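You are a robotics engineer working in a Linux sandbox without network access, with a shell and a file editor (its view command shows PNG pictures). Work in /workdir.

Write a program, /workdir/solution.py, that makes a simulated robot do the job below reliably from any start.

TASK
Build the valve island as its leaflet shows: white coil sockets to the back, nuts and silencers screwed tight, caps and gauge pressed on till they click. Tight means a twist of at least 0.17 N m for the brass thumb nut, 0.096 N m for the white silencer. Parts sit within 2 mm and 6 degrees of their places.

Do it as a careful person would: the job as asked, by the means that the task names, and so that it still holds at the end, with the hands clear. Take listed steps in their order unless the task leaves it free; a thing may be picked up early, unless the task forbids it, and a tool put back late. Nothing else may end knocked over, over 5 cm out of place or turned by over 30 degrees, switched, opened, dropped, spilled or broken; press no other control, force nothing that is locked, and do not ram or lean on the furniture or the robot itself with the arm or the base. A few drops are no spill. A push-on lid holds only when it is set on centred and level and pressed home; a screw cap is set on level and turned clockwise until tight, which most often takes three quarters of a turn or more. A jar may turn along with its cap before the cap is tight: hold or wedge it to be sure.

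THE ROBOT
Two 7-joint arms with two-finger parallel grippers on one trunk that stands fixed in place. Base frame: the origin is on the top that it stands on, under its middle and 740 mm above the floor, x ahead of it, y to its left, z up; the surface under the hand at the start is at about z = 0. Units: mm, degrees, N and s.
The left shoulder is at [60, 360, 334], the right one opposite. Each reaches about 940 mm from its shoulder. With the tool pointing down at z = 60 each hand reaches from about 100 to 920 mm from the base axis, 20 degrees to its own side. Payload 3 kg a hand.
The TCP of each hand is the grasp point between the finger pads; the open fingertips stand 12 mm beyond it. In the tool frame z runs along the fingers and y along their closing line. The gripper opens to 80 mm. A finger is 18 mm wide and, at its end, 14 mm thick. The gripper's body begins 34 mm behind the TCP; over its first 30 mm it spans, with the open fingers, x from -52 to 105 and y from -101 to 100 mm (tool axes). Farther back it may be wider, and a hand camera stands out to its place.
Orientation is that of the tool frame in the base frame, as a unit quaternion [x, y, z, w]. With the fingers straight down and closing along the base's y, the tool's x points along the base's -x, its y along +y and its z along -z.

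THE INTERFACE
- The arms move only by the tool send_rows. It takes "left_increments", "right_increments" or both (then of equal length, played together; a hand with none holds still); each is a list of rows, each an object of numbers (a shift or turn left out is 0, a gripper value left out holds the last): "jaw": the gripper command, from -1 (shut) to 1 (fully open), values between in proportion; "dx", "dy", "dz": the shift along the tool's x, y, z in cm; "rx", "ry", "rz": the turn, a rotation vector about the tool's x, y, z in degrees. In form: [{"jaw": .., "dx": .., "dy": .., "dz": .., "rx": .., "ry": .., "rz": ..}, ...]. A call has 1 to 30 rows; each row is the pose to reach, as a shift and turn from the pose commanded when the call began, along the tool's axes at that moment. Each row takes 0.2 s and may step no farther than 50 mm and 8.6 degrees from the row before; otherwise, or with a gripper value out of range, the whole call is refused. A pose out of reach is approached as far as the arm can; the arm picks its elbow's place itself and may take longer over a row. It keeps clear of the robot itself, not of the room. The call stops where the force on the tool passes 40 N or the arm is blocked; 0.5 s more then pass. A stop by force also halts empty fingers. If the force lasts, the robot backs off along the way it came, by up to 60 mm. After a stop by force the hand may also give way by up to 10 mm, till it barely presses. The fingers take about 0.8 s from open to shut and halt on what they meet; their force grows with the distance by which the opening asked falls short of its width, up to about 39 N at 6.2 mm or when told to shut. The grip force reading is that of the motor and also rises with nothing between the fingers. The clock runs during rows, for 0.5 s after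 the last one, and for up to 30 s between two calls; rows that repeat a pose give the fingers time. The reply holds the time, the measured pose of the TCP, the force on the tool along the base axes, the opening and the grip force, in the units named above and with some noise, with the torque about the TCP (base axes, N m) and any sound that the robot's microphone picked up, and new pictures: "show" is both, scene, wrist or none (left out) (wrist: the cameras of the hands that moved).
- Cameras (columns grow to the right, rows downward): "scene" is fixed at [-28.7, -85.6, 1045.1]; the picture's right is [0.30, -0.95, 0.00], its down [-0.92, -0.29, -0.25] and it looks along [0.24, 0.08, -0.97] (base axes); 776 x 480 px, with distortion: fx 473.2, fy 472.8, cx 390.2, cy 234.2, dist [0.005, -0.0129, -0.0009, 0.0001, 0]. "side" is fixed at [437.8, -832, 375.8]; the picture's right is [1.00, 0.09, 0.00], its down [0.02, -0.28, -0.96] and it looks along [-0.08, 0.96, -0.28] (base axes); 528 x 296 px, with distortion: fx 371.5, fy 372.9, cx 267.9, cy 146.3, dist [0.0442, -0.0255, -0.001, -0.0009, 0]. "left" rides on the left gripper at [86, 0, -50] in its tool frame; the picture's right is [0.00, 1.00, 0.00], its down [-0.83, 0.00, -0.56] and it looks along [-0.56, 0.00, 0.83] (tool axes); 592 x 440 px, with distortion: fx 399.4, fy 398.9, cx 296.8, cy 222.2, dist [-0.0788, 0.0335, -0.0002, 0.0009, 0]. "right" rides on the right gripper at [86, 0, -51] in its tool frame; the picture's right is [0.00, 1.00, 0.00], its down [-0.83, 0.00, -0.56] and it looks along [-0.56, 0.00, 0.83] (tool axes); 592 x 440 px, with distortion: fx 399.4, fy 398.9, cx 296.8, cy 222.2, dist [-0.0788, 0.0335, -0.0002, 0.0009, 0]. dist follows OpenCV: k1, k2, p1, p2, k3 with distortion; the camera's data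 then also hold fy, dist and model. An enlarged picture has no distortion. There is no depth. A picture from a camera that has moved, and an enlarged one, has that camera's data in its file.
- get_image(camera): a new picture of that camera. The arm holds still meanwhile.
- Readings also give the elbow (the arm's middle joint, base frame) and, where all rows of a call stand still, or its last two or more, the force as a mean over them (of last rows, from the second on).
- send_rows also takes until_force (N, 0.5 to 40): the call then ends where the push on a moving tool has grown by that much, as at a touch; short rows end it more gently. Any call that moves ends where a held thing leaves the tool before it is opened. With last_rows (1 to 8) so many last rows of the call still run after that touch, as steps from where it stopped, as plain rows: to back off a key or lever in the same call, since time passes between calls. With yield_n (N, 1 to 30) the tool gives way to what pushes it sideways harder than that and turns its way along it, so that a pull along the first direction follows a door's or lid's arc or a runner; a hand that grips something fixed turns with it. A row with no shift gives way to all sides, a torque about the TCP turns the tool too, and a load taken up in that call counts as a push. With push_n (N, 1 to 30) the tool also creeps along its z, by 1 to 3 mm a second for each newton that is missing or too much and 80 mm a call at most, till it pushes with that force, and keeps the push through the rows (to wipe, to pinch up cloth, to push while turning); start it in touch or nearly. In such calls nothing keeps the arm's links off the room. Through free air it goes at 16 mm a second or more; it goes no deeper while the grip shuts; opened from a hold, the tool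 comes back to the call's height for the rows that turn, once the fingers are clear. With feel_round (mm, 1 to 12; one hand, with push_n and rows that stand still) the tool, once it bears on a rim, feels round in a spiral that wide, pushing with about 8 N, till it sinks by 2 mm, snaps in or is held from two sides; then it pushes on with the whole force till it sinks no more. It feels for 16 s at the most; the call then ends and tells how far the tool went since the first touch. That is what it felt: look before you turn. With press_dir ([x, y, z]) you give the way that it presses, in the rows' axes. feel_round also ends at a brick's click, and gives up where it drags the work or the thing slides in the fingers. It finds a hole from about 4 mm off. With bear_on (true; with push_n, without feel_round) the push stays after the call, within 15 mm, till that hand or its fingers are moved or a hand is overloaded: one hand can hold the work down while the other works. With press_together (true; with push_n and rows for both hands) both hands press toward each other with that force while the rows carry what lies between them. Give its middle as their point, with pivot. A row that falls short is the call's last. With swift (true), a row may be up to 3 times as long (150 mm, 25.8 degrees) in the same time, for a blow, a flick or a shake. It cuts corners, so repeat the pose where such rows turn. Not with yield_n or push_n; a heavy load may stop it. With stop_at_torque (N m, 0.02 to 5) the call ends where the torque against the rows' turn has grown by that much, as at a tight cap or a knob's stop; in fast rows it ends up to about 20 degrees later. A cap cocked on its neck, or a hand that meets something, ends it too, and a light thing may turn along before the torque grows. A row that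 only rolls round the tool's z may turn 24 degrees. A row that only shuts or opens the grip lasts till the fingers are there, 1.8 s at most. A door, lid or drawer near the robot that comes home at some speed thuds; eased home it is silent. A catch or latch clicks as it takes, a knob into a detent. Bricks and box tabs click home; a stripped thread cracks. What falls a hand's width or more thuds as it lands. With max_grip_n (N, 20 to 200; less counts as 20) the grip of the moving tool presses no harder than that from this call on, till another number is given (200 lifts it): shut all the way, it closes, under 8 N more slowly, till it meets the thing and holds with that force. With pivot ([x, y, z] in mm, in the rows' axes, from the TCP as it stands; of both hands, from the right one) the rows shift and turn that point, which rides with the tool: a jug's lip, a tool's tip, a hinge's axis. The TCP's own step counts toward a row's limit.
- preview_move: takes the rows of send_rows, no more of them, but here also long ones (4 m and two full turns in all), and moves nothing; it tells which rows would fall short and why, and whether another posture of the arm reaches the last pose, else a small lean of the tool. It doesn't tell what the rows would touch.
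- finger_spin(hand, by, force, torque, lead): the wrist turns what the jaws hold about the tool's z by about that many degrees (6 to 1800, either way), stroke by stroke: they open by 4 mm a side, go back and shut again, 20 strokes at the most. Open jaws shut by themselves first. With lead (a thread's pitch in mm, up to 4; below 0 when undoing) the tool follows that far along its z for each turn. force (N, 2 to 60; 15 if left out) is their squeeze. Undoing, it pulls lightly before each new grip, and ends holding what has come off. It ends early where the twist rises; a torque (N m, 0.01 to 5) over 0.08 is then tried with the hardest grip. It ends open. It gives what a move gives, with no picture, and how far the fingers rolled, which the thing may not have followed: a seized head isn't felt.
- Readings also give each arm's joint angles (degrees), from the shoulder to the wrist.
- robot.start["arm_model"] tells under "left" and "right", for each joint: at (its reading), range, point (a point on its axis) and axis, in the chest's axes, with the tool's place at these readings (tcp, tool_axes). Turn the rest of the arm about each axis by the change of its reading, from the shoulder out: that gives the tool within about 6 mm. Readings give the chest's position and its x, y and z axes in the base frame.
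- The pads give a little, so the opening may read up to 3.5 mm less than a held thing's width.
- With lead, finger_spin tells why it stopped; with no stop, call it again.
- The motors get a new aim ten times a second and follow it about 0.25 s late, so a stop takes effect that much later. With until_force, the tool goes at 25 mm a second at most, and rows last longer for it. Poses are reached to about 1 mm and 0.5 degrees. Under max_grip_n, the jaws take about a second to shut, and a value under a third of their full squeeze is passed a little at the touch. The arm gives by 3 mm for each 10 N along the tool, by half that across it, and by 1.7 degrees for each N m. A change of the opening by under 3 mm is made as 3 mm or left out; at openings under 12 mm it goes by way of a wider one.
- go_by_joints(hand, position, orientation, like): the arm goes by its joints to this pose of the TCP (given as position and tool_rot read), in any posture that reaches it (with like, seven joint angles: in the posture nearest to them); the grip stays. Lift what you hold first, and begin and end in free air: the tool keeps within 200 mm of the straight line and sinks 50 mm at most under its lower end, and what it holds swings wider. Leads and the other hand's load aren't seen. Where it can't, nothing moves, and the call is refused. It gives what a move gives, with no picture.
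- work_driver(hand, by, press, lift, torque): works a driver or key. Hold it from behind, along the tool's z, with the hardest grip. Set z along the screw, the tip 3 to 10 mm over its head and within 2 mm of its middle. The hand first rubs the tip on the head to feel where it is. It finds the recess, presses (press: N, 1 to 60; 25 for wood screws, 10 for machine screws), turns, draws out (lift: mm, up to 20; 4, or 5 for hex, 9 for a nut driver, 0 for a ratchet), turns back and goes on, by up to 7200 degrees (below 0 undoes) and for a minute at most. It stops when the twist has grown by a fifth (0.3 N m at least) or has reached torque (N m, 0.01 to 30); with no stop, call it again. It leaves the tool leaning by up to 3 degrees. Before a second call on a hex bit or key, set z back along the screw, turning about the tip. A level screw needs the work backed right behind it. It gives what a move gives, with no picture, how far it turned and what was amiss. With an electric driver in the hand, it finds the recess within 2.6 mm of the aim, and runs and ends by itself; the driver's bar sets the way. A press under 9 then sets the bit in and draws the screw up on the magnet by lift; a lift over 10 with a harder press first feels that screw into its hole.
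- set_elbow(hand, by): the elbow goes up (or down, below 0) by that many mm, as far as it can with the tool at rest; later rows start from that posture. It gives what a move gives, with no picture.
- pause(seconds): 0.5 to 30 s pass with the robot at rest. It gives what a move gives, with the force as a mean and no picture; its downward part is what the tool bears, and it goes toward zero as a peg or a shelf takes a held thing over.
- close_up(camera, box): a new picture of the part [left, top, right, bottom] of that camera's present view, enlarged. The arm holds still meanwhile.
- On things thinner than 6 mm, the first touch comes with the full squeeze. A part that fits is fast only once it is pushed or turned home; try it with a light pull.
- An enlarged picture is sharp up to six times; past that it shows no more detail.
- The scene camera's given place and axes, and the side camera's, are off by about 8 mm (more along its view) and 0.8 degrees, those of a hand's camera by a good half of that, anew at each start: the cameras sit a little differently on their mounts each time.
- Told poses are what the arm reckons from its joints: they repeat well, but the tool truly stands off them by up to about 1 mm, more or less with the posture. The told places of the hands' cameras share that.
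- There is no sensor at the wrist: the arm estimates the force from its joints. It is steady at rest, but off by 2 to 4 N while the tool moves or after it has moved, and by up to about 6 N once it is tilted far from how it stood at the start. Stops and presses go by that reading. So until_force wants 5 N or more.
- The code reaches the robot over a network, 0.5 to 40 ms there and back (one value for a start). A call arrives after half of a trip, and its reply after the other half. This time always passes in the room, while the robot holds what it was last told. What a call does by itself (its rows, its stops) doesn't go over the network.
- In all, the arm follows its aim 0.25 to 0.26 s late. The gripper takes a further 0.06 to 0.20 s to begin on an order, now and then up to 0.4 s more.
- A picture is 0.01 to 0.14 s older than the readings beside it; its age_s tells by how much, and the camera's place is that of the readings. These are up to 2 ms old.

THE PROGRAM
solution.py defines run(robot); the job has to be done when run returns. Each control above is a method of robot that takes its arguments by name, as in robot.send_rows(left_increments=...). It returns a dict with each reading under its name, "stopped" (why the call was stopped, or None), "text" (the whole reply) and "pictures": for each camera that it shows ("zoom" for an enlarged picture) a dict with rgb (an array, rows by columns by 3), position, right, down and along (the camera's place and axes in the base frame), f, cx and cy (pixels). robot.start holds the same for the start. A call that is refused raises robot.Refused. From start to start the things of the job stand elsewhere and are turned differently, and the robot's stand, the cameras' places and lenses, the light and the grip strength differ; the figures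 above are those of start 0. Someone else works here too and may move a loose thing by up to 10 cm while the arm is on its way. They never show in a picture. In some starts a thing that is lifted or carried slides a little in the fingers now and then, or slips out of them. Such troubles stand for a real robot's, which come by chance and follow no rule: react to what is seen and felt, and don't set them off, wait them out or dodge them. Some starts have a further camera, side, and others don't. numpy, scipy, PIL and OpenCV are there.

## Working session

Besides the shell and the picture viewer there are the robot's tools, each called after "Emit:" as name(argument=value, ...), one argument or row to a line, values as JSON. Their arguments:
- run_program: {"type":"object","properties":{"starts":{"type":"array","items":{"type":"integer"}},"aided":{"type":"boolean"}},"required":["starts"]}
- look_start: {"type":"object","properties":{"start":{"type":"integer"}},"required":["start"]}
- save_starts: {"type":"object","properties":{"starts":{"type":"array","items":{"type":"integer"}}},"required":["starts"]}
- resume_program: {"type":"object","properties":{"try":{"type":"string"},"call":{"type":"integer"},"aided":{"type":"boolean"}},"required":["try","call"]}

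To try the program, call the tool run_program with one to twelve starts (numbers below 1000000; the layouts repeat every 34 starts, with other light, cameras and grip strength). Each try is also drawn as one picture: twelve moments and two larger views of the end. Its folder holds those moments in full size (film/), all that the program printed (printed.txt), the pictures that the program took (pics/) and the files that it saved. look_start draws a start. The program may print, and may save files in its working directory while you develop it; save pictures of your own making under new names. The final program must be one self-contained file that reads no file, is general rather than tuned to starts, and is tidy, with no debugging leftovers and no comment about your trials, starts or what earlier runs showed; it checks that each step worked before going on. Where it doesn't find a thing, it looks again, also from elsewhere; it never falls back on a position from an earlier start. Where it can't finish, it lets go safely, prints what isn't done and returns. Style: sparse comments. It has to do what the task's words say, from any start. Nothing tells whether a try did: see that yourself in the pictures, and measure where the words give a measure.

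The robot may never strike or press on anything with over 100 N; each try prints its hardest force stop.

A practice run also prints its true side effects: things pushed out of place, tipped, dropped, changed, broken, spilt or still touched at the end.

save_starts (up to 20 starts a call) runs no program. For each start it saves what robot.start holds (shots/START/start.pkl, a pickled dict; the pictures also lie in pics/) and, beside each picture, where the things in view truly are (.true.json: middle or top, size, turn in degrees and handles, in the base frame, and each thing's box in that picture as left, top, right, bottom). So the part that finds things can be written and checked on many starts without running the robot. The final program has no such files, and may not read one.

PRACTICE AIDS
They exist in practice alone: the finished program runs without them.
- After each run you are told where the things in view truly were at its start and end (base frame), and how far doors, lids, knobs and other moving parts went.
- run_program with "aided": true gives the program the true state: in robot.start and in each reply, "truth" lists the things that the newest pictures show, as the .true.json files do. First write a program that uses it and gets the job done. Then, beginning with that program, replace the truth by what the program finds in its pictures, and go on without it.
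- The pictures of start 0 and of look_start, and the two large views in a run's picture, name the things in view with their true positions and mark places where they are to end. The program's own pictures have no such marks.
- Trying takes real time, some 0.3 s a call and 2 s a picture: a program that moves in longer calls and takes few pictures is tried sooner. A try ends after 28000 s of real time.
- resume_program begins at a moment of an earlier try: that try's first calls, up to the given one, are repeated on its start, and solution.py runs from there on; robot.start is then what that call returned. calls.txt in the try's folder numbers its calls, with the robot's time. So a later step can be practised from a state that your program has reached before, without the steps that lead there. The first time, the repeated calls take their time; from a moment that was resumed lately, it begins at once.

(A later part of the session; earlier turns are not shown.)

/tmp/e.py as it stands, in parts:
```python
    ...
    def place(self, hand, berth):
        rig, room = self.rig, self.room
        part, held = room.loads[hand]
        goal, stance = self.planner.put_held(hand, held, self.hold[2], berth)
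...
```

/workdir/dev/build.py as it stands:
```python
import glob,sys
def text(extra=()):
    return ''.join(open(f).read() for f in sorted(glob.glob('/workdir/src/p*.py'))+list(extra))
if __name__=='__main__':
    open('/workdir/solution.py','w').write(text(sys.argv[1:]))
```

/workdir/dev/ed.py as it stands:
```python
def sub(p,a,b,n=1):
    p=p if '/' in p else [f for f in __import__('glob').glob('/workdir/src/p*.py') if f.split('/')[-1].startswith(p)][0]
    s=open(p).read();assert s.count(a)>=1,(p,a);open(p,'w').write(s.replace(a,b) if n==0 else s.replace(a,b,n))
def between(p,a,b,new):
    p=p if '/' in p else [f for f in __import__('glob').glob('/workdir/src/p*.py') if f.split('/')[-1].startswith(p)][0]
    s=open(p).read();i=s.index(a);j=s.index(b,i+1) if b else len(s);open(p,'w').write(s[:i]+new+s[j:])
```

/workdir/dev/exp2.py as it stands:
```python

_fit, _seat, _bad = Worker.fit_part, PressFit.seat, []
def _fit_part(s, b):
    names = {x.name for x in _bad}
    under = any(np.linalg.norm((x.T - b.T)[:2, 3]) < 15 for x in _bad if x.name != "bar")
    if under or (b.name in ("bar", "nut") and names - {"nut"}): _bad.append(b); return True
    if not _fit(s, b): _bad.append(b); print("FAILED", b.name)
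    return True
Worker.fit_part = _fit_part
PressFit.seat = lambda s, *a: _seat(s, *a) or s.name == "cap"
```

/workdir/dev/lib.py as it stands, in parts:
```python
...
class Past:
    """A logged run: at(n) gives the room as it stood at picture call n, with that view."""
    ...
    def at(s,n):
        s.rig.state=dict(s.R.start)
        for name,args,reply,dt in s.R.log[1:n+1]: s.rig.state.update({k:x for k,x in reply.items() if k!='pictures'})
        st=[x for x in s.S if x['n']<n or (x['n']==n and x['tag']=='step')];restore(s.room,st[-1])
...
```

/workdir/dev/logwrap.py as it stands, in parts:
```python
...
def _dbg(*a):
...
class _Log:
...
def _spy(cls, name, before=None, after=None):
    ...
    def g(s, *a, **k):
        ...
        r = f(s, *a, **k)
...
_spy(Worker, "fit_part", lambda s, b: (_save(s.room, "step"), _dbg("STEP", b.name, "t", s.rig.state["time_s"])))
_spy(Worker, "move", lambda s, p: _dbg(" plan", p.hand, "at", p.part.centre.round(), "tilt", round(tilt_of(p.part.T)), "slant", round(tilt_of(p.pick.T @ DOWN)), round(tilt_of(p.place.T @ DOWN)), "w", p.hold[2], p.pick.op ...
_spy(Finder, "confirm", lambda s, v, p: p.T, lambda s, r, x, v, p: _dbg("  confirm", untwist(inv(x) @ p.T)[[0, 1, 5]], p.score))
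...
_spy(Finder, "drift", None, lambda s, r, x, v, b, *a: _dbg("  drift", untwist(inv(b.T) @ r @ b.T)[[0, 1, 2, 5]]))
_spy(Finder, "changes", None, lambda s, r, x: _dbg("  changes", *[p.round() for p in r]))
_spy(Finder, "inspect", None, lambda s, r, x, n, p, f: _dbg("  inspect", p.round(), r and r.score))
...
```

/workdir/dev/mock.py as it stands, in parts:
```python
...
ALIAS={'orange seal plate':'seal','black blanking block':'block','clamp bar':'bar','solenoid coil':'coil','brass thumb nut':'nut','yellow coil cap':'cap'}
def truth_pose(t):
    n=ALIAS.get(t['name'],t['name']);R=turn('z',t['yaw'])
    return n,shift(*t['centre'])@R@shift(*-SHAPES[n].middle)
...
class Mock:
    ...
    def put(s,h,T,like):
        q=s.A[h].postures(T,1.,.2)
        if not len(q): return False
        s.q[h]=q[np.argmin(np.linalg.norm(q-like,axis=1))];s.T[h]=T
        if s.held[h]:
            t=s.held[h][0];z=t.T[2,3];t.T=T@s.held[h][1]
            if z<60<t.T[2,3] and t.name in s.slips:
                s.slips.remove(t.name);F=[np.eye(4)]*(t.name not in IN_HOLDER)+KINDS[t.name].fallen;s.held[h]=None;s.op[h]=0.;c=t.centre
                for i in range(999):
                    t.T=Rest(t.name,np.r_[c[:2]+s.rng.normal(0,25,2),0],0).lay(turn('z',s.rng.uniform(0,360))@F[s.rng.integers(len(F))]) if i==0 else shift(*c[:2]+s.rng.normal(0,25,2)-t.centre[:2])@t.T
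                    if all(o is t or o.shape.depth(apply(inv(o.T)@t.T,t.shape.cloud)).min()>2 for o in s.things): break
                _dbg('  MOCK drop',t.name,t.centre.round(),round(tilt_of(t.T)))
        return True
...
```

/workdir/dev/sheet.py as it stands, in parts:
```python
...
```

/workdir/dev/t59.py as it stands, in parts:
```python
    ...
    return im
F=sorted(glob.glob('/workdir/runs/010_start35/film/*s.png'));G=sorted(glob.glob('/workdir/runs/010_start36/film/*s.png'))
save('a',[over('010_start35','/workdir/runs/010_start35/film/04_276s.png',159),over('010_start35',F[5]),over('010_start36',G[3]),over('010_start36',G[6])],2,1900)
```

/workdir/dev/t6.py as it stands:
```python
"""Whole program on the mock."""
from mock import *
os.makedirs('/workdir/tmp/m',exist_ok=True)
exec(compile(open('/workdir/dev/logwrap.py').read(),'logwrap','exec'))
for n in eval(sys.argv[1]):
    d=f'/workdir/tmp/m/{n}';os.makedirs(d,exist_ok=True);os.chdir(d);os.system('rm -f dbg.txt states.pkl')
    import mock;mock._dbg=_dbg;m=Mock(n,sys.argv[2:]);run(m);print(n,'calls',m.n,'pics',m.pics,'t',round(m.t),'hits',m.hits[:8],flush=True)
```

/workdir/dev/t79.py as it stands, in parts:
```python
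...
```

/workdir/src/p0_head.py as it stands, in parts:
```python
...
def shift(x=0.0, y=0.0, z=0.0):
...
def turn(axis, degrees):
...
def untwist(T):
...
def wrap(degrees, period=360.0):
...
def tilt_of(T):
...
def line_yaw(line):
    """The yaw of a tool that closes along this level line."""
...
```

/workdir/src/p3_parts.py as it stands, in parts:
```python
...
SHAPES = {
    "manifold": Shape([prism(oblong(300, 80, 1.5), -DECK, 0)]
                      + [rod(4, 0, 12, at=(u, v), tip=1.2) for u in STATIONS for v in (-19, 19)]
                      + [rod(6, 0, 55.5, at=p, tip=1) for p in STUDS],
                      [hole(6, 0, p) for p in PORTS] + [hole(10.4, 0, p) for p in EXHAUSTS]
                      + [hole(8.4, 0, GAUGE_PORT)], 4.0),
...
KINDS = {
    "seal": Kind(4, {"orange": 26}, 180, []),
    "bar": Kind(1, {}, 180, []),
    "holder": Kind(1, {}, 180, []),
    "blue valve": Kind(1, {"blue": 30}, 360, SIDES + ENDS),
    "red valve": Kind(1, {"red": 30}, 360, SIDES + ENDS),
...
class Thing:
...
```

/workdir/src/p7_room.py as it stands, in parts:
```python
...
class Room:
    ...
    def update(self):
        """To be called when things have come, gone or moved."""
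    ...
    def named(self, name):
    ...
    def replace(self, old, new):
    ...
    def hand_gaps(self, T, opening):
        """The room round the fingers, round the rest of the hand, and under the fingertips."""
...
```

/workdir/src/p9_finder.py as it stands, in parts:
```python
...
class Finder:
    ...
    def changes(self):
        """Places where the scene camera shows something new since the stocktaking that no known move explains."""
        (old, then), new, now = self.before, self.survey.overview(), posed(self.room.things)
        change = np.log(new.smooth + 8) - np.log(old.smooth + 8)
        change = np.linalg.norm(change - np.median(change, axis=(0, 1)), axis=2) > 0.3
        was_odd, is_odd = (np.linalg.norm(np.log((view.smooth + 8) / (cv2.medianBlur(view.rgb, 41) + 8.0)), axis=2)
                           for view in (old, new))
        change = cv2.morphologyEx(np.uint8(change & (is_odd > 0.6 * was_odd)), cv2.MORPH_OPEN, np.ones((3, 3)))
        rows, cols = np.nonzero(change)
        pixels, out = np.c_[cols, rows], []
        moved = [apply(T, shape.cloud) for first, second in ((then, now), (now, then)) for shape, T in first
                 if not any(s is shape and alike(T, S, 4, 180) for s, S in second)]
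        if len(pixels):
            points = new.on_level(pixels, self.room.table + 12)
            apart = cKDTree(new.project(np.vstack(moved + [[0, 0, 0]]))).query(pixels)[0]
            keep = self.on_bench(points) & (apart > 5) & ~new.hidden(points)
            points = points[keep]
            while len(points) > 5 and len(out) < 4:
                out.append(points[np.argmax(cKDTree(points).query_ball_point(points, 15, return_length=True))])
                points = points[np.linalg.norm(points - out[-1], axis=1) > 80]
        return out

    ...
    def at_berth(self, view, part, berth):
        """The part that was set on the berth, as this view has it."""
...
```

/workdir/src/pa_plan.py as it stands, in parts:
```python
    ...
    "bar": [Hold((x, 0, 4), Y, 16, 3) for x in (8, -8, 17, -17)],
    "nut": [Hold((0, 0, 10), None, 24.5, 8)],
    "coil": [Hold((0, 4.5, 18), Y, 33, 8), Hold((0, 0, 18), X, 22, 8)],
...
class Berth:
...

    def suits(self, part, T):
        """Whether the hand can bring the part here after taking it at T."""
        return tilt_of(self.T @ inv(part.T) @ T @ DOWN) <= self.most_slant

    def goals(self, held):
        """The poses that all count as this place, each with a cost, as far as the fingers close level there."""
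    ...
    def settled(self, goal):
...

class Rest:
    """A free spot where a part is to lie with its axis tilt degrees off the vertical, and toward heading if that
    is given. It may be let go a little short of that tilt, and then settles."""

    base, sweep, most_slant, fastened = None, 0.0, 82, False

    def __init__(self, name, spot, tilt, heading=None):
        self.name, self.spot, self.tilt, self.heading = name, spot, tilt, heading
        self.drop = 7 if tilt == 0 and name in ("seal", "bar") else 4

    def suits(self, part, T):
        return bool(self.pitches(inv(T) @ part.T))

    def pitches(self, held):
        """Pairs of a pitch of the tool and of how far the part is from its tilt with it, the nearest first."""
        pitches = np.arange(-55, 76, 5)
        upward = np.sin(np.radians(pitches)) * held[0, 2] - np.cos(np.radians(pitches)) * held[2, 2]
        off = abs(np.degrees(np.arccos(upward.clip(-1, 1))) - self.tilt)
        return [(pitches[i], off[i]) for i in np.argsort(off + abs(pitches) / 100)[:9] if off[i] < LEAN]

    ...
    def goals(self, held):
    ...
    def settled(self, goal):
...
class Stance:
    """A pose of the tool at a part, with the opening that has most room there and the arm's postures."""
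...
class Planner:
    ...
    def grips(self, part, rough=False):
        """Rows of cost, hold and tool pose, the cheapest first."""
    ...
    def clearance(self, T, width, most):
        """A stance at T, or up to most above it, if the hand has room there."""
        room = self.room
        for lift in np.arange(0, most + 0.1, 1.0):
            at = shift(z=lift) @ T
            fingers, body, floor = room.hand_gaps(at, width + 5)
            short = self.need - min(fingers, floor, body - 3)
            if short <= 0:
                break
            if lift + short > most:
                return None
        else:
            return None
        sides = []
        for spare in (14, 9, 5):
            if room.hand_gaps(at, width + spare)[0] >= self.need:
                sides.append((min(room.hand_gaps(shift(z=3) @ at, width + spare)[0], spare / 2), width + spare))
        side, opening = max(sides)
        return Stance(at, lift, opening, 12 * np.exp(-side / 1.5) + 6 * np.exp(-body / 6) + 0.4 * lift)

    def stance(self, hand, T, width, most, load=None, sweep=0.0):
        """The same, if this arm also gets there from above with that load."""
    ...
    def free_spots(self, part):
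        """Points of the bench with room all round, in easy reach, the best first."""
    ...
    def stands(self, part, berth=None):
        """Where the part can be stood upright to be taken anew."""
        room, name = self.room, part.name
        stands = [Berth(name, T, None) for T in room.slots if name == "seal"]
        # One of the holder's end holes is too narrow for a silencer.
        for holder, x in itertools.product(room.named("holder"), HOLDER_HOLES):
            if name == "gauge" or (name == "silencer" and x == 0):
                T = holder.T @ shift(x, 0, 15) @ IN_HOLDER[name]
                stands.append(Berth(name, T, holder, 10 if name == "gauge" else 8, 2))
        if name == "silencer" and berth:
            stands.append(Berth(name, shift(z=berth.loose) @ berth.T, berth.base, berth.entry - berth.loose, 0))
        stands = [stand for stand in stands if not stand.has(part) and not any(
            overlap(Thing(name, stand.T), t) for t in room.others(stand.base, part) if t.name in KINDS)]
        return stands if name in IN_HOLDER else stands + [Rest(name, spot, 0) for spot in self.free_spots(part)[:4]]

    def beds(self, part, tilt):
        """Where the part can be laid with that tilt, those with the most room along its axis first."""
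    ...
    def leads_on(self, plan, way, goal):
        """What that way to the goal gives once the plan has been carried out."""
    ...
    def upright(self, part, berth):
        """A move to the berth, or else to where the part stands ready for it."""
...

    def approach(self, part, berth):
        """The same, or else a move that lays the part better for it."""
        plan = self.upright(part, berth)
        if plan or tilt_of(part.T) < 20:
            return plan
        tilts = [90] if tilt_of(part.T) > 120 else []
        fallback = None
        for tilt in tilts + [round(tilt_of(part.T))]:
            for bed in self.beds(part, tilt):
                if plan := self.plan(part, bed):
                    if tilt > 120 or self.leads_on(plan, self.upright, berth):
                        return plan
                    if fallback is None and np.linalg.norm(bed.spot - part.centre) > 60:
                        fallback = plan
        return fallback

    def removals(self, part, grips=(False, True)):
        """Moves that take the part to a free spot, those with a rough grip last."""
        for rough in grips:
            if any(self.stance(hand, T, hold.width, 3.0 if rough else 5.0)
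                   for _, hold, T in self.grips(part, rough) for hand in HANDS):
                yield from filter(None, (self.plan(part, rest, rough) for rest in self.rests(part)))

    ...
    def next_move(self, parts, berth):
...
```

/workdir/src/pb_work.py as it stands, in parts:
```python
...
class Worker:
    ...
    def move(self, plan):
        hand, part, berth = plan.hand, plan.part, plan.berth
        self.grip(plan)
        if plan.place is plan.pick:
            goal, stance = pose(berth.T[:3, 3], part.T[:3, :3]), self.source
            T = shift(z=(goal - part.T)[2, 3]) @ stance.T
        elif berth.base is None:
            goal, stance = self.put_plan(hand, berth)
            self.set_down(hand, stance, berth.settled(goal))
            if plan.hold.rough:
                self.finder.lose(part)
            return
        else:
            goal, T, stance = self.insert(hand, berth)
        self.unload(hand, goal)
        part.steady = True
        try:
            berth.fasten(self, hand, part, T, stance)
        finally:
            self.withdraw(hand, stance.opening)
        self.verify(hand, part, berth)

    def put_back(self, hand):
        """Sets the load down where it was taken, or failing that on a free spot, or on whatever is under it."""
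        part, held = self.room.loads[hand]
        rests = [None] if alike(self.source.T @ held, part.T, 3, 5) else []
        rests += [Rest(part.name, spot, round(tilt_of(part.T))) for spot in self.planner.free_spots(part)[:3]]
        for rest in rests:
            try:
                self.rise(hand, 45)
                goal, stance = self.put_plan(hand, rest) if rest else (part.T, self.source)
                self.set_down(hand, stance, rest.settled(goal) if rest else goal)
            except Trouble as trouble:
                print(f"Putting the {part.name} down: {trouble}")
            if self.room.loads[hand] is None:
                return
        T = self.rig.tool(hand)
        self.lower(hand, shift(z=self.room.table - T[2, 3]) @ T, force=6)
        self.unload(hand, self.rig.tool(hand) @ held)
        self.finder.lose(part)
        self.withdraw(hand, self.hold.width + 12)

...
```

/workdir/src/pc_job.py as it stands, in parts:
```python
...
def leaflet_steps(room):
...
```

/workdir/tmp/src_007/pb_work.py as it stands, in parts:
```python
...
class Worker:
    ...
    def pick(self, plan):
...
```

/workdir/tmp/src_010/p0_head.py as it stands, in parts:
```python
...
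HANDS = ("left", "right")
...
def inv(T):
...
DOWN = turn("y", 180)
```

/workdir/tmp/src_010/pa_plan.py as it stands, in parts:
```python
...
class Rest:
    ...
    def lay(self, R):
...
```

View /workdir/tmp/a.png

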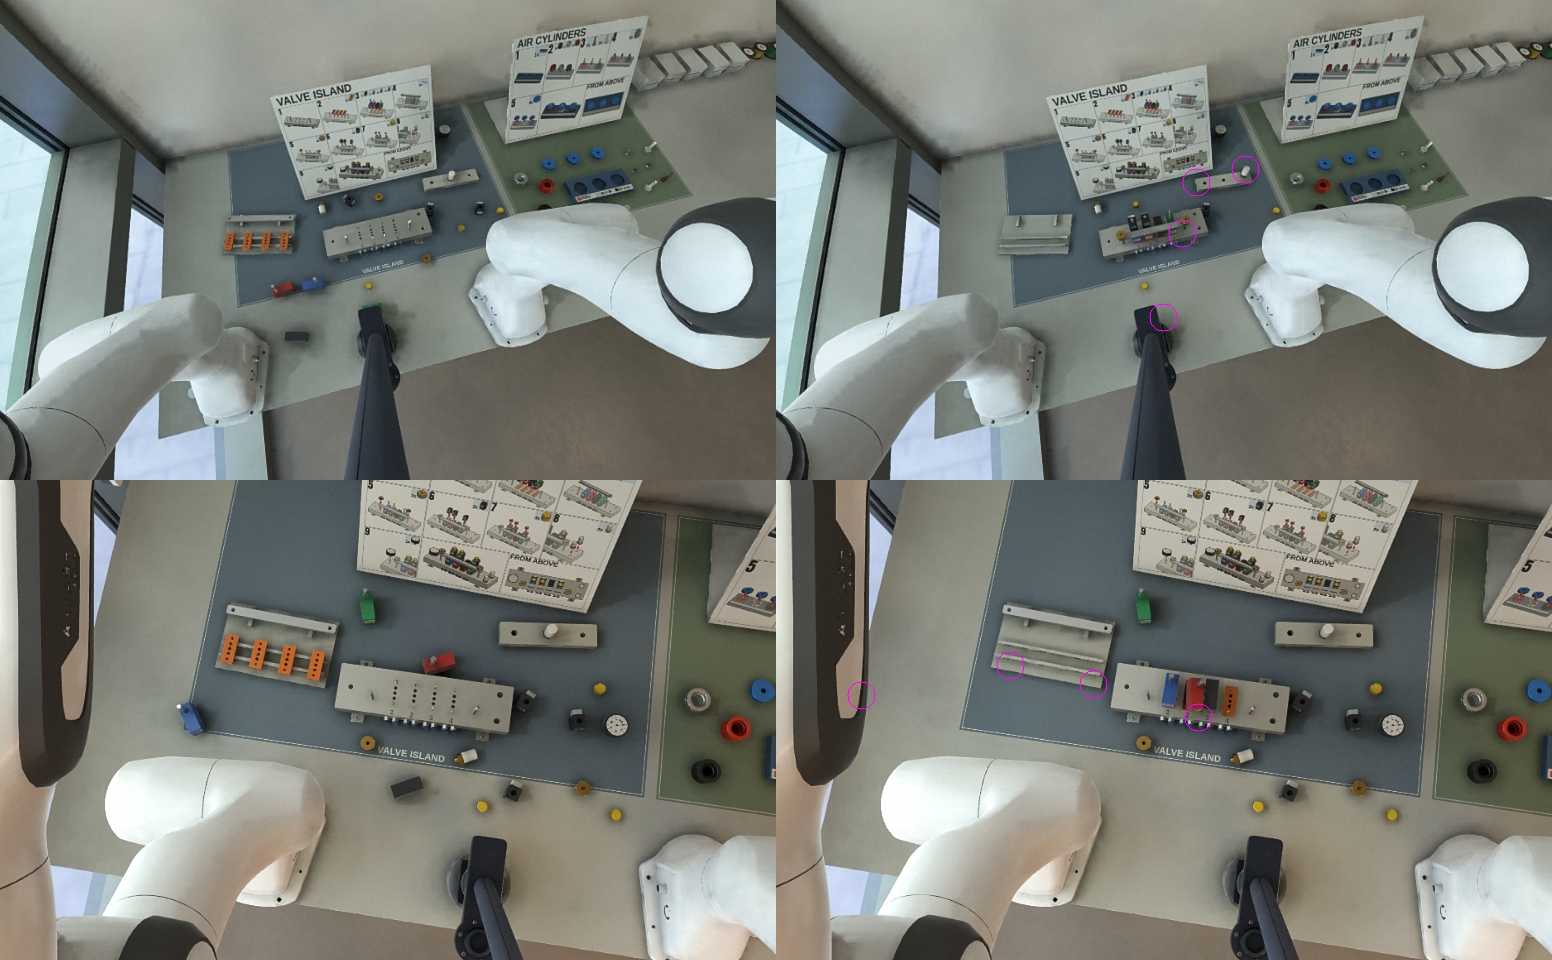

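```bash
cd /workdir/dev; python3 - <<'EOF'
from ed import *
sub('p9','(apart > 5)','(apart > 17 * new.focal[0] / new.eye[2])')
sub('/workdir/dev/logwrap.py','"INPLACE" * (p.place is p.pick)))','"INPLACE" * (p.place is p.pick), "ROUGH" * p.hold.rough, p.part.name))')
sub('/workdir/dev/logwrap.py','_spy(Finder, "changes"','_spy(Finder, "askew", None, lambda s, r, x, v, p, e: _dbg("  askew", untwist(inv(p.T) @ r.T), r.score))\n_spy(Planner, "clearing_move", lambda s, st: _time.process_time(), lambda s, r, x, st: (r or _time.process_time() - x > 5) and _dbg(" CLEAR", r and r.part.name, round(_time.process_time() - x)))\n_spy(Finder, "changes"')
EOF
timeout 100 python3 t79.py; (timeout 500 python3 -u t6.py "[1]" > ../tmp/o1.txt 2>&1 &); timeout 500 python3 -u t6.py "[10]" cap gauge "red valve" > ../tmp/o2.txt 2>&1; sleep 10; cat ../tmp/o1.txt ../tmp/o2.txt | cut -c1-300; grep -h "CLEAR\|TROUBLE\|ROUGH\|MOCK\|found" ../tmp/m/{1,10}/dbg.txt | cut -c1-160
```

```text
43 716 [[51.0, -39.0], [438.0, -405.0], [426.0, -239.0], [271.0, -154.0]]
43 1090 [[51.0, -42.0], [271.0, -154.0], [160.0, 185.0]]
50 330 [[202.0, 713.0], [177.0, 478.0], [44.0, 729.0]]
46 1159 []
35 676 [[313.0, -373.0], [269.0, -49.0]]
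block: the block is not home
block: the block is not home
The block may not be quite home.
wall 157 cpu 155
1 calls 573 pics 95 t 862 hits [(290, 'rows', 'bar', 0), (293, 'rows', 'manifold', 0), (410, 'rows', 'coil', 0), (411, 'rows', 'coil', 0), (431, 'rows', 'coil', 0), (432, 'rows', 'coil', 0), (454, 'rows', 'coil', 0), (455, 'rows', 'coil', 0)]
Clearing the way: the cap slipped out of the fingers
blue valve: the blue valve is not home
red valve: the red valve slipped out of the fingers
red valve: the red valve is not home
Not done: cap, silencer, silencer, gauge
wall 210 cpu 209
10 calls 798 pics 100 t 1288 hits [(322, 'rows', 'bar', 0), (325, 'rows', 'manifold', 0), (449, 'rows', 'coil', 0), (450, 'rows', 'coil', 0), (470, 'rows', 'coil', 0), (471, 'rows', 'coil', 0)]
346  CLEAR None 38
455   TROUBLE the block is not home
474   TROUBLE the block is not home
97  CLEAR cap 5
106   MOCK drop cap [383. -31.   7.] 180
106   TROUBLE the cap slipped out of the fingers
109  found [382. -31.   7.] 180 0.82
167  CLEAR None 9
319   TROUBLE the blue valve is not home
349   MOCK drop red valve [356. 525.  34.] 0
349   TROUBLE the red valve slipped out of the fingers
356  found [356. 525.  35.] 0 0.82
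380   TROUBLE the red valve is not home
```

```bash
cd /workdir/dev; grep -n "" ../tmp/m/1/dbg.txt | sed -n '/STEP block/,/STEP blue/p' | cut -c1-150 | head -24; tail -32 ../tmp/m/10/dbg.txt | grep -v "confirm\|drift\|in_hand" | cut -c1-170
```

```text
34:431 STEP block t 175.54
35:434  plan left at [231. 402.  16.] tilt 0 slant 0 0 w 22 36 lift 0.0 0.0 cost 20.08 to manifold   block
36:441   confirm [ 0.15 -0.04 -0.7 ] 0.46
37:450   in_hand [ 1.56 -0.03 -0.95  0.13  0.99 -0.51] 0.75 op [21.36941710520888, 66.0]
38:450   drift [ 0.06  0.15  0.11 -0.03]
39:452   peck -0.5
40:455   drift [-0.02 -0.08 -0.04 -0.01]
41:455   TROUBLE the block is not home
42:456  plan left at [290.   6.  52.] tilt 0 slant 0 0 w 52 66 lift 0.0 0.0 cost 5.81 to manifold   block
43:461   confirm [ 1.53  2.12 -0.41] 0.59
44:469   in_hand [ 0.08 -0.02  2.57 -0.25  1.97  0.  ] 0.89 op [51.28581118166473, 66.0]
45:469   drift [-0.04 -0.01  0.01  0.05]
46:471   peck -0.5
47:474   drift [-0.09 -0.04  0.24  0.03]
48:474   TROUBLE the block is not home
49:475  plan left at [290.   6.  52.] tilt 2 slant 0 2 w 52 66 lift 0.0 0.0 cost 5.2 to manifold   block
50:480   confirm [-0.2  -0.08 -0.11] 0.77
51:488   in_hand [-0.17  0.01  2.85  0.51  3.4   0.15] 0.88 op [51.29065545333415, 66.0]
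52:488   drift [ 0.02 -0.03  0.03  0.02]
53:490   peck -0.5
54:493   drift [-0.08 -0.04  0.23  0.02]
55:493   verify [-0.8   0.14  3.19  0.29  1.42 -0.49] 0.78
56:494 STEP blue valve t 259.22
1087  plan left at [ 260. -240.    7.] tilt 180 slant 0 0 w 18 32 lift 2.0 0.0 cost 5.81 to (array([ 280., -340.,    0.]), 180, 180)   cap
1214  plan left at [ 280. -340.    7.] tilt 180 slant 0 0 w 18 32 lift 2.0 0.0 cost 5.81 to (array([ 260., -240.,    0.]), 180, 180)   cap
1256  plan left at [ 260. -240.    7.] tilt 180 slant 0 0 w 18 32 lift 2.0 0.0 cost 5.81 to (array([ 280., -340.,    0.]), 180, 180)   cap
1383  plan left at [ 280. -340.    7.] tilt 180 slant 0 0 w 18 32 lift 2.0 0.0 cost 5.81 to (array([ 260., -240.,    0.]), 180, 180)   cap
1425  plan left at [ 260. -240.    7.] tilt 180 slant 0 0 w 18 32 lift 2.0 0.0 cost 5.81 to (array([ 280., -340.,    0.]), 180, 180)   cap
1552  plan left at [ 280. -340.    7.] tilt 180 slant 0 0 w 18 32 lift 2.0 0.0 cost 5.81 to (array([ 260., -240.,    0.]), 180, 180)   cap
1594  plan left at [ 260. -240.    7.] tilt 180 slant 0 0 w 18 32 lift 2.0 0.0 cost 5.81 to (array([ 280., -340.,    0.]), 180, 180)   cap
1721  plan left at [ 280. -340.    7.] tilt 180 slant 0 0 w 18 32 lift 2.0 0.0 cost 5.81 to (array([ 260., -240.,    0.]), 180, 180)   cap
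1763  plan left at [ 260. -240.    7.] tilt 180 slant 0 0 w 18 32 lift 2.0 0.0 cost 5.81 to (array([ 280., -340.,    0.]), 180, 180)   cap
1890  plan left at [ 280. -340.    7.] tilt 180 slant 0 0 w 18 32 lift 2.0 0.0 cost 5.81 to (array([ 260., -240.,    0.]), 180, 180)   cap
1932  plan left at [ 260. -240.    7.] tilt 180 slant 0 0 w 18 32 lift 2.0 0.0 cost 5.81 to (array([ 280., -340.,    0.]), 180, 180)   cap
2059  plan left at [ 280. -340.    7.] tilt 180 slant 0 0 w 18 32 lift 2.0 0.0 cost 5.81 to (array([ 260., -240.,    0.]), 180, 180)   cap
2101  plan left at [ 260. -240.    7.] tilt 180 slant 0 0 w 18 32 lift 2.0 0.0 cost 5.81 to (array([ 280., -340.,    0.]), 180, 180)   cap
2228  plan left at [ 280. -340.    7.] tilt 180 slant 0 0 w 18 32 lift 2.0 0.0 cost 5.81 to (array([ 260., -240.,    0.]), 180, 180)   cap
2270  plan left at [ 260. -240.    7.] tilt 180 slant 0 0 w 18 32 lift 2.0 0.0 cost 5.81 to (array([ 280., -340.,    0.]), 180, 180)   cap
2397  plan left at [ 280. -340.    7.] tilt 180 slant 0 0 w 18 32 lift 2.0 0.0 cost 5.81 to (array([ 260., -240.,    0.]), 180, 180)   cap
```

```bash
cd /workdir/dev; cat > t80.py <<'EOF'
from lib import *
P=Past('../tmp/m/10');n=[x['n'] for x in P.S if x['tag']=='look'][-3];P.at(n);room=P.room;room.allows=lambda h,T:True
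cap=[t for t in room.named('cap') if not t.fitted][0];pl=Planner(room);print(cap.centre,tilt_of(cap.T))
ok={}
for c,hold,T in pl.grips(cap):
    p=round(np.degrees(np.arctan2(T[2,0],-T[2,2])))
    st=pl.clearance(T,18,5.);ok.setdefault(p,[0,0]);ok[p][0]+=st is not None;ok[p][1]+=any(pl.stance(h,T,18,5.) for h in HANDS)
print(sorted(ok.items()))
bed=pl.beds(cap,90)[0]
for c,hold,T in pl.grips(cap):
    if abs(wrap(line_yaw(T[:3,1])))<8 and (st:=pl.clearance(T,18,5.)):
        held=inv(st.T)@cap.T;print(round(np.degrees(np.arctan2(T[2,0],-T[2,2]))),st.lift,[(int(p),round(o),pl.clearance(g@inv(held),18,4) is not None,np.round(room.hand_gaps(shift(z=4)@g@inv(held),23),1).tolist()) for (p,o),(_,g) in zip(bed.pitches(held),bed.goals(held))][:9:2])
EOF
timeout 200 python3 t80.py | cut -c1-260
```

```text
[ 260.   -240.      7.12] 179.99999226875082
[(-50, [0, 0]), (-40, [0, 0]), (-30, [0, 0]), (-20, [16, 16]), (-10, [22, 22]), (0, [24, 24]), (10, [24, 24]), (20, [24, 24]), (30, [0, 0]), (40, [0, 0]), (50, [0, 0]), (60, [0, 0]), (70, [0, 0])]
0 2.0 [(75, 15, False, [25.0, -22.3, 4.0])]
-10 3.0 [(75, 5, False, [25.0, -23.1, 3.2]), (65, 15, False, [25.0, -12.4, 3.7])]
10 3.0 []
-20 5.0 [(70, 0, False, [25.0, -18.0, 2.3]), (75, 5, False, [25.0, -23.5, 2.8]), (55, 15, False, [25.0, -12.3, 4.0])]
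20 5.0 [(-55, 15, False, [25.0, -44.8, 4.0])]
```

```bash
cd /workdir/dev; python3 - <<'EOF'
from ed import *
between('pa','class Rest:','    def suits(self, part, T):\n        return bool','''class Rest:
    """A free spot where a part is to lie with its axis tilt degrees off the vertical, and toward heading if that
    is given. It may be let go a little short of that tilt, and then settles. The hand cannot lean far close to
    the table, so a part that is being turned over may be let go higher."""

    base, sweep, most_slant, fastened = None, 0.0, 82, False

    def __init__(self, part, spot, tilt, heading=None):
        self.name, self.spot, self.tilt, self.heading = part.name, spot, tilt, heading
        self.drop = 15 if abs(tilt - tilt_of(part.T)) > 30 else 7 if part.name in ("seal", "bar") else 4

''')
sub('pa','Rest(name, spot, 0)','Rest(part, spot, 0)')
sub('pa','Rest(part.name, spot,','Rest(part, spot,',0)
sub('pb','Rest(part.name, spot,','Rest(part, spot,',0)
sub('pa','''        return Stance(at, lift, opening, 12 * np.exp(-side / 1.5) + 6 * np.exp(-body / 6) + 0.4 * lift)''','''        cost = 12 * np.exp(-side / 1.5) + 6 * np.exp(-body / 6) + 0.4 * lift + 0.1 * max(lift - 5, 0) ** 2
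        return Stance(at, lift, opening, cost)''')
between('pa','    def approach(self','    def removals(','''    def lay_down(self, part, berth):
        """A move that lays a fallen part on its side where it can be stood up from."""
        fallback, flipped = None, tilt_of(part.T) > 120
        for bed in self.beds(part, 90 if flipped else round(tilt_of(part.T))):
            if plan := self.plan(part, bed):
                if self.leads_on(plan, self.upright, berth):
                    return plan
                if fallback is None and (flipped or np.linalg.norm(bed.spot - part.centre) > 60):
                    fallback = plan
        return fallback

    def approach(self, part, berth):
        """The next of the moves that take the part to the berth."""
        plan = self.upright(part, berth)
        if plan is None and tilt_of(part.T) >= 20:
            plan = self.lay_down(part, berth)
        if plan is None and tilt_of(part.T) > 120:
            plans = itertools.islice(self.removals(part, [False]), 3)
            plan = next((plan for plan in plans if self.leads_on(plan, self.lay_down, berth)), None)
        return plan

''')
sub('pb','''            if plan.hold.rough:
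''','''            if plan.hold.rough or stance.lift > 7:
''')
sub('/workdir/dev/mock.py',"Rest(t.name,","Rest(t,",0)
sub('/workdir/dev/mock.py',"def truth_pose","def sharp():\n    for x in SHAPES.values(): x.rounding=0.\ndef truth_pose")
sub('/workdir/dev/t6.py',"for n in eval","sharp()\nfor n in eval")
EOF
grep -n "Rest(" mock.py | cut -c1-200; cat > t81.py <<'EOF'
"""Can every fallen attitude be brought home?"""
from lib import *
P=Past('010_start35');n=[x['n'] for x in P.S if x['tag']=='step'][0];rng=np.random.default_rng(1)
for name in sys.argv[1:]:
  for R in KINDS[name].fallen:
    P.at(n);room=P.room;room.allows=lambda h,T:True;room.slots=[t.T for t in room.named('seal')];steps=leaflet_steps(room);k=[i for i,s in enumerate(steps) if s.name==name][0];b=steps[k]
    come=[Thing(s.name,s.T) for s in steps[:k]]
    for c in come: c.fitted=True
    room.replace([t for t in room.things if t.loose and t.name in {s.name for s in steps[:k+1]}],come)
    pl=Planner(room);part=Thing(name,shift(400,0,0));spot=pl.free_spots(part)[1];part.T=Rest(part,spot,0).lay(turn('z',rng.uniform(0,360))@R);room.replace([],[part]);out=[];t=time.time()
    for _ in range(5):
        p=pl.next_move([part],b)
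        if not p: out.append('NONE');break
        out.append('%d>%d%s(p%d/%d lift %d c%d)'%(round(tilt_of(part.T)),round(tilt_of(p.goal)),'' if p.berth.base is None else p.berth.base.name[0],round(tilt_of(p.pick.T@DOWN)),round(tilt_of(p.place.T@DOWN)),p.place.lift,p.cost))
        if p.berth is b: break
        part.T=p.berth.settled(p.goal);room.update()
    print(name,*out,'%.0fs'%(time.time()-t),flush=True)
EOF
(timeout 400 python3 -u t81.py cap nut gauge silencer block > ../tmp/o1.txt 2>&1 &); timeout 400 python3 -u t81.py coil "red valve" > ../tmp/o2.txt 2>&1; sleep 45; cat ../tmp/o1.txt ../tmp/o2.txt | cut -c1-200
```

```text
86:                    t.T=Rest(t,np.r_[c[:2]+s.rng.normal(0,25,2),0],0).lay(turn('z',s.rng.uniform(0,360))@F[s.rng.integers(len(F))]) if i==0 else shift(*c[:2]+s.rng.normal(0,25,2)-t.centre[:2])@t.T
123:                tl=min([0]+[tilt_of(R) for R in KINDS[t.name].fallen],key=lambda a:abs(a-tilt_of(t.T)));t.T=Rest(t,np.r_[t.centre[:2],0],tl).settled(t.T)
cap 180>105(p20/55 lift 15 c50) 90>15(p20/55 lift 15 c47) 0>0m(p0/0 lift 0 c4) 4s
cap 90>90(p0/0 lift 0 c3) 90>15(p50/25 lift 9 c41) 0>0m(p0/0 lift 0 c3) 2s
nut NONE 23s
nut 90>15(p20/55 lift 13 c43) 0>0m(p0/0 lift 0 c4) 2s
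gauge 180>105(p50/25 lift 15 c53) 90>0m(p20/70 lift 0 c23) 4s
gauge 90>0m(p20/70 lift 0 c18) 0s
gauge 47>0m(p10/37 lift 0 c12) 1s
silencer 90>0m(p20/70 lift 0 c19) 0>0m(p0/0 lift 0 c3) 2s
silencer 180>105(p50/25 lift 1 c39) 90>0m(p10/80 lift 0 c29) 0>0m(p0/0 lift 0 c3) 8s
block 180>105(p50/25 lift 14 c51) 90>10(p20/60 lift 2 c35) 0>0m(p40/40 lift 0 c26) 3s
block 90>15(p10/65 lift 7 c41) 0>0m(p40/40 lift 0 c26) 1s
block 90>10(p20/60 lift 0 c31) 0>0m(p20/20 lift 0 c18) 1s
coil 180>105(p50/25 lift 12 c49) 90>10(p20/60 lift 4 c33) 0>0m(p0/0 lift 0 c11) 2s
coil 90>0m(p50/40 lift 3 c29) 0s
coil 90>90(p10/10 lift 0 c24) 90>10(p20/60 lift 4 c31) 0>0m(p0/0 lift 0 c11) 6s
coil 90>73(p20/0 lift 3 c41) 90>10(p20/60 lift 4 c33) 0>0m(p20/20 lift 2 c27) 6s
coil 90>95(p10/5 lift 4 c31) 90>0(p30/60 lift 6 c31) 0>0m(p30/30 lift 2 c34) 4s
red valve 90>15(p0/75 lift 0 c28) 0>0m(p10/10 lift 0 c17) 5s
red valve 90>5(p10/75 lift 0 c23) 0>0m(p10/10 lift 0 c19) 5s
red valve 90>0m(p30/60 lift 0 c22) 0s
red valve 90>0m(p20/70 lift 0 c40) 0s
```

```bash
cd /workdir/dev; python3 - <<'EOF'
from ed import *
sub('pa','"nut": [Hold((0, 0, 10), None, 24.5, 8)],','"nut": [Hold((0, 0, 10), None, 24.5, 8), Hold((0, 0, 9), None, 24.5, 5.5)],')
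EOF
(timeout 400 python3 -u t81.py nut > ../tmp/o1.txt 2>&1 &); cat > t82.py <<'EOF'
"""at_berth with the present shapes on logged verify pictures."""
from lib import *
from collections import defaultdict
D=defaultdict(list)
for run in sys.argv[1:]:
    run='010_start'+run;P=Past(run);name=None
    for l in open(f'/workdir/runs/{run}/dbg.txt'):
        w=l.split()
        if w[1]=='STEP': name=' '.join(w[2:-2])
        if w[1]=='verify':
            n=int(w[0]);v=P.at(n);room=P.room
            if v is None: continue
            c=[(np.linalg.norm((t.T-s.T)[:3,3]),t,s) for s in leaflet_steps(room) if s.name==name for t in room.named(name) if not t.fitted]
            if not c or min(x[0] for x in c)>1: continue
            _,part,b=min(c,key=lambda x:x[0]);seen=P.F.at_berth(v,part,b);off=untwist(inv(part.T)@seen.T);D[name.split()[-1]].append(np.r_[off[:3],np.linalg.norm(off[3:5]),seen.score])
for k,x in D.items():
    x=np.array(x);print(k,len(x),'mean',x.mean(0),'max xy %.1f z %.1f tilt %.1f minscore %.2f'%(np.hypot(x[:,0],x[:,1]).max(),x[:,2].max(),x[:,3].max(),x[:,4].min()))
EOF
timeout 500 python3 -u t82.py 35 36 40 34 51 61 37 41; cat ../tmp/o1.txt
```

```text
gauge 8 mean [-0.01 -0.07  0.62  0.3   0.86] max xy 0.4 z 0.9 tilt 0.5 minscore 0.82
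```

```bash
cd /workdir/dev; cat ../tmp/o1.txt; sed -i 's/for t in room.named(name) if not t.fitted\]/for t in room.named(name)]/; s/            n=int(w\[0\]);v=P.at(n);room=P.room/            n=int(w[0]);v=P.at(n);restore(P.room,[x for x in P.S if x["n"]<n][-1]);room=P.room/; s/for t in room.named(name)\]/for t in room.named(name) if not t.fitted]/' t82.py; timeout 500 python3 -u t82.py 35 36 40 34 51 61 37 41
```

```text
nut 180>100(p20/60 lift 9 c63) 90>100(p50/40 lift 0 c70) 90>15(p20/55 lift 13 c43) 0>0m(p0/0 lift 0 c4) 13s
nut 90>15(p20/55 lift 13 c43) 0>0m(p0/0 lift 0 c4) 2s
seal 32 mean [ 0.05  0.1  -0.26  0.38  0.94] max xy 0.6 z 0.3 tilt 1.0 minscore 0.86
block 8 mean [0.03 0.09 0.09 0.66 0.88] max xy 0.6 z 0.5 tilt 1.2 minscore 0.75
valve 24 mean [ 0.1  -0.13 -0.25  0.6   0.59] max xy 1.5 z 0.8 tilt 3.3 minscore 0.28
bar 8 mean [-0.13  0.01  0.85  0.57  0.93] max xy 0.5 z 1.3 tilt 0.9 minscore 0.88
nut 16 mean [-0.05  0.04  0.25  1.42  0.77] max xy 0.3 z 1.1 tilt 2.2 minscore 0.66
coil 23 mean [ 0.08  0.07 -0.28  1.03  0.61] max xy 0.7 z 0.9 tilt 2.4 minscore 0.51
cap 21 mean [-0.06  0.08  0.26  0.5   0.83] max xy 0.6 z 1.2 tilt 1.3 minscore 0.59
silencer 14 mean [ 0.07 -0.08  0.3   0.77  0.69] max xy 0.5 z 0.5 tilt 1.5 minscore 0.59
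gauge 8 mean [-0.01 -0.07  0.62  0.3   0.86] max xy 0.4 z 0.9 tilt 0.5 minscore 0.82
```

```bash
cd /workdir/dev; (timeout 500 python3 -u t6.py "[4]" nut > ../tmp/o1.txt 2>&1 &); timeout 500 python3 -u t6.py "[10]" cap gauge "red valve" > ../tmp/o2.txt 2>&1; sleep 30; cat ../tmp/o1.txt ../tmp/o2.txt | cut -c1-300; grep -h "CLEAR\|TROUBLE\|ROUGH\|MOCK\|found" ../tmp/m/{4,10}/dbg.txt | cut -c1-160
```

```text
nut: the nut slipped out of the fingers
Clearing the way: the cap slipped out of the fingers
red valve: the red valve slipped out of the fingers
gauge: the gauge slipped out of the fingers
wall 143 cpu 142
10 calls 622 pics 94 t 966 hits [(290, 'rows', 'bar', 0), (293, 'rows', 'manifold', 0), (418, 'rows', 'coil', 0), (419, 'rows', 'coil', 0), (439, 'rows', 'coil', 0), (440, 'rows', 'coil', 0), (505, 'rows', 'coil', 0), (506, 'rows', 'coil', 0)]
137  CLEAR cap 45
153  CLEAR cap 2
383  CLEAR silencer 16
402  CLEAR None 8
800   MOCK drop nut [394. 340.   8.] 180
800   TROUBLE the nut slipped out of the fingers
813  found [395. 340.   8.] 180 0.55
932  CLEAR None 6
97  CLEAR cap 5
106   MOCK drop cap [383. -31.   7.] 180
106   TROUBLE the cap slipped out of the fingers
109  found [383. -31.   7.] 180 0.91
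176  CLEAR None 11
340   MOCK drop red valve [314. 522.  34.] 0
340   TROUBLE the red valve slipped out of the fingers
347  found [314. 522.  35.] 0 0.96
779  found [420.  20.   7.] 0 0.83
943   MOCK drop gauge [ 519. -275.   15.] 47
943   TROUBLE the gauge slipped out of the fingers
946  found [ 519. -275.   15.] 47 0.89
```

```bash
cd /workdir/dev; sleep 45; cat ../tmp/o1.txt | cut -c1-250; grep "plan\|STEP\|CLEAR" ../tmp/m/4/dbg.txt | tail -22 | cut -c1-170; cd ..; python3 dev/build.py dev/logwrap.py dev/exp2.py; python3 -c "import ast;ast.parse(open('solution.py').read())"; rm -rf tmp/src_011; cp -r src tmp/src_011
```

```text
nut: the nut slipped out of the fingers
708 STEP nut t 484.94
791  plan left at [435. 296.   8.] tilt 0 slant 0 0 w 24.5 38.5 lift 0.0 0.0 cost 17.87 to manifold   nut
898  plan left at [193. 217.   8.] tilt 0 slant 0 0 w 24.5 38.5 lift 0.0 0.0 cost 24.68 to manifold   nut
932  CLEAR None 6
932 STEP nut t 583.21
934  plan right at [395. 340.   8.] tilt 180 slant 20 55 w 24.5 38.5 lift 4.0 14.0 cost 45.54 to (array([300.,  40.,   0.]), 90, 105)   nut
961  plan left at [300.  40.  12.] tilt 90 slant 50 25 w 24.5 38.5 lift 1.0 8.0 cost 37.78 to (array([420., 380.,   0.]), 0, 15)   nut
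982  plan left at [420. 380.   8.] tilt 0 slant 0 0 w 24.5 38.5 lift 0.0 0.0 cost 23.06 to manifold   nut
1009 STEP nut t 684.26
1009  plan left at [275. 508.  81.] tilt 0 slant 0 0 w 24.5 33.5 lift 0.0 0.0 cost 13.51 to manifold INPLACE  nut
1027 STEP coil t 710.42
1027  plan left at [330. 109.  14.] tilt 0 slant 10 10 w 33 47 lift 0.0 1.0 cost 20.71 to manifold   coil
1049 STEP coil t 744.05
1056  plan right at [277. 217.  14.] tilt 0 slant 20 20 w 33 47 lift 0.0 2.0 cost 14.72 to manifold   coil
1078 STEP coil t 782.36
1078  plan right at [303. 167.  14.] tilt 0 slant 0 0 w 33 47 lift 0.0 0.0 cost 5.74 to manifold   coil
1102 STEP cap t 817.7
1102  plan left at [380.  40.   7.] tilt 0 slant 20 20 w 18 32 lift 3.0 0.0 cost 15.71 to manifold   cap
1125 STEP cap t 850.46
1146  plan right at [375. 158.   7.] tilt 0 slant 20 20 w 18 32 lift 3.0 0.0 cost 13.78 to manifold   cap
1172 STEP cap t 883.38
1172  plan right at [380. 240.   7.] tilt 0 slant 0 0 w 18 32 lift 0.0 0.0 cost 5.68 to manifold   cap
```

```bash
sleep 20; cat /workdir/tmp/o1.txt | cut -c1-200; pkill -f t6.py
```

```text
nut: the nut slipped out of the fingers
wall 240 cpu 238
4 calls 666 pics 91 t 1035 hits [(370, 'rows', 'bar', 0), (373, 'rows', 'manifold', 0), (540, 'rows', 'coil', 0), (541, 'rows', 'coil', 0), (561, 'rows', 'coil', 0), (562, 'rows', 'coil', 0), (581, 'r
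```

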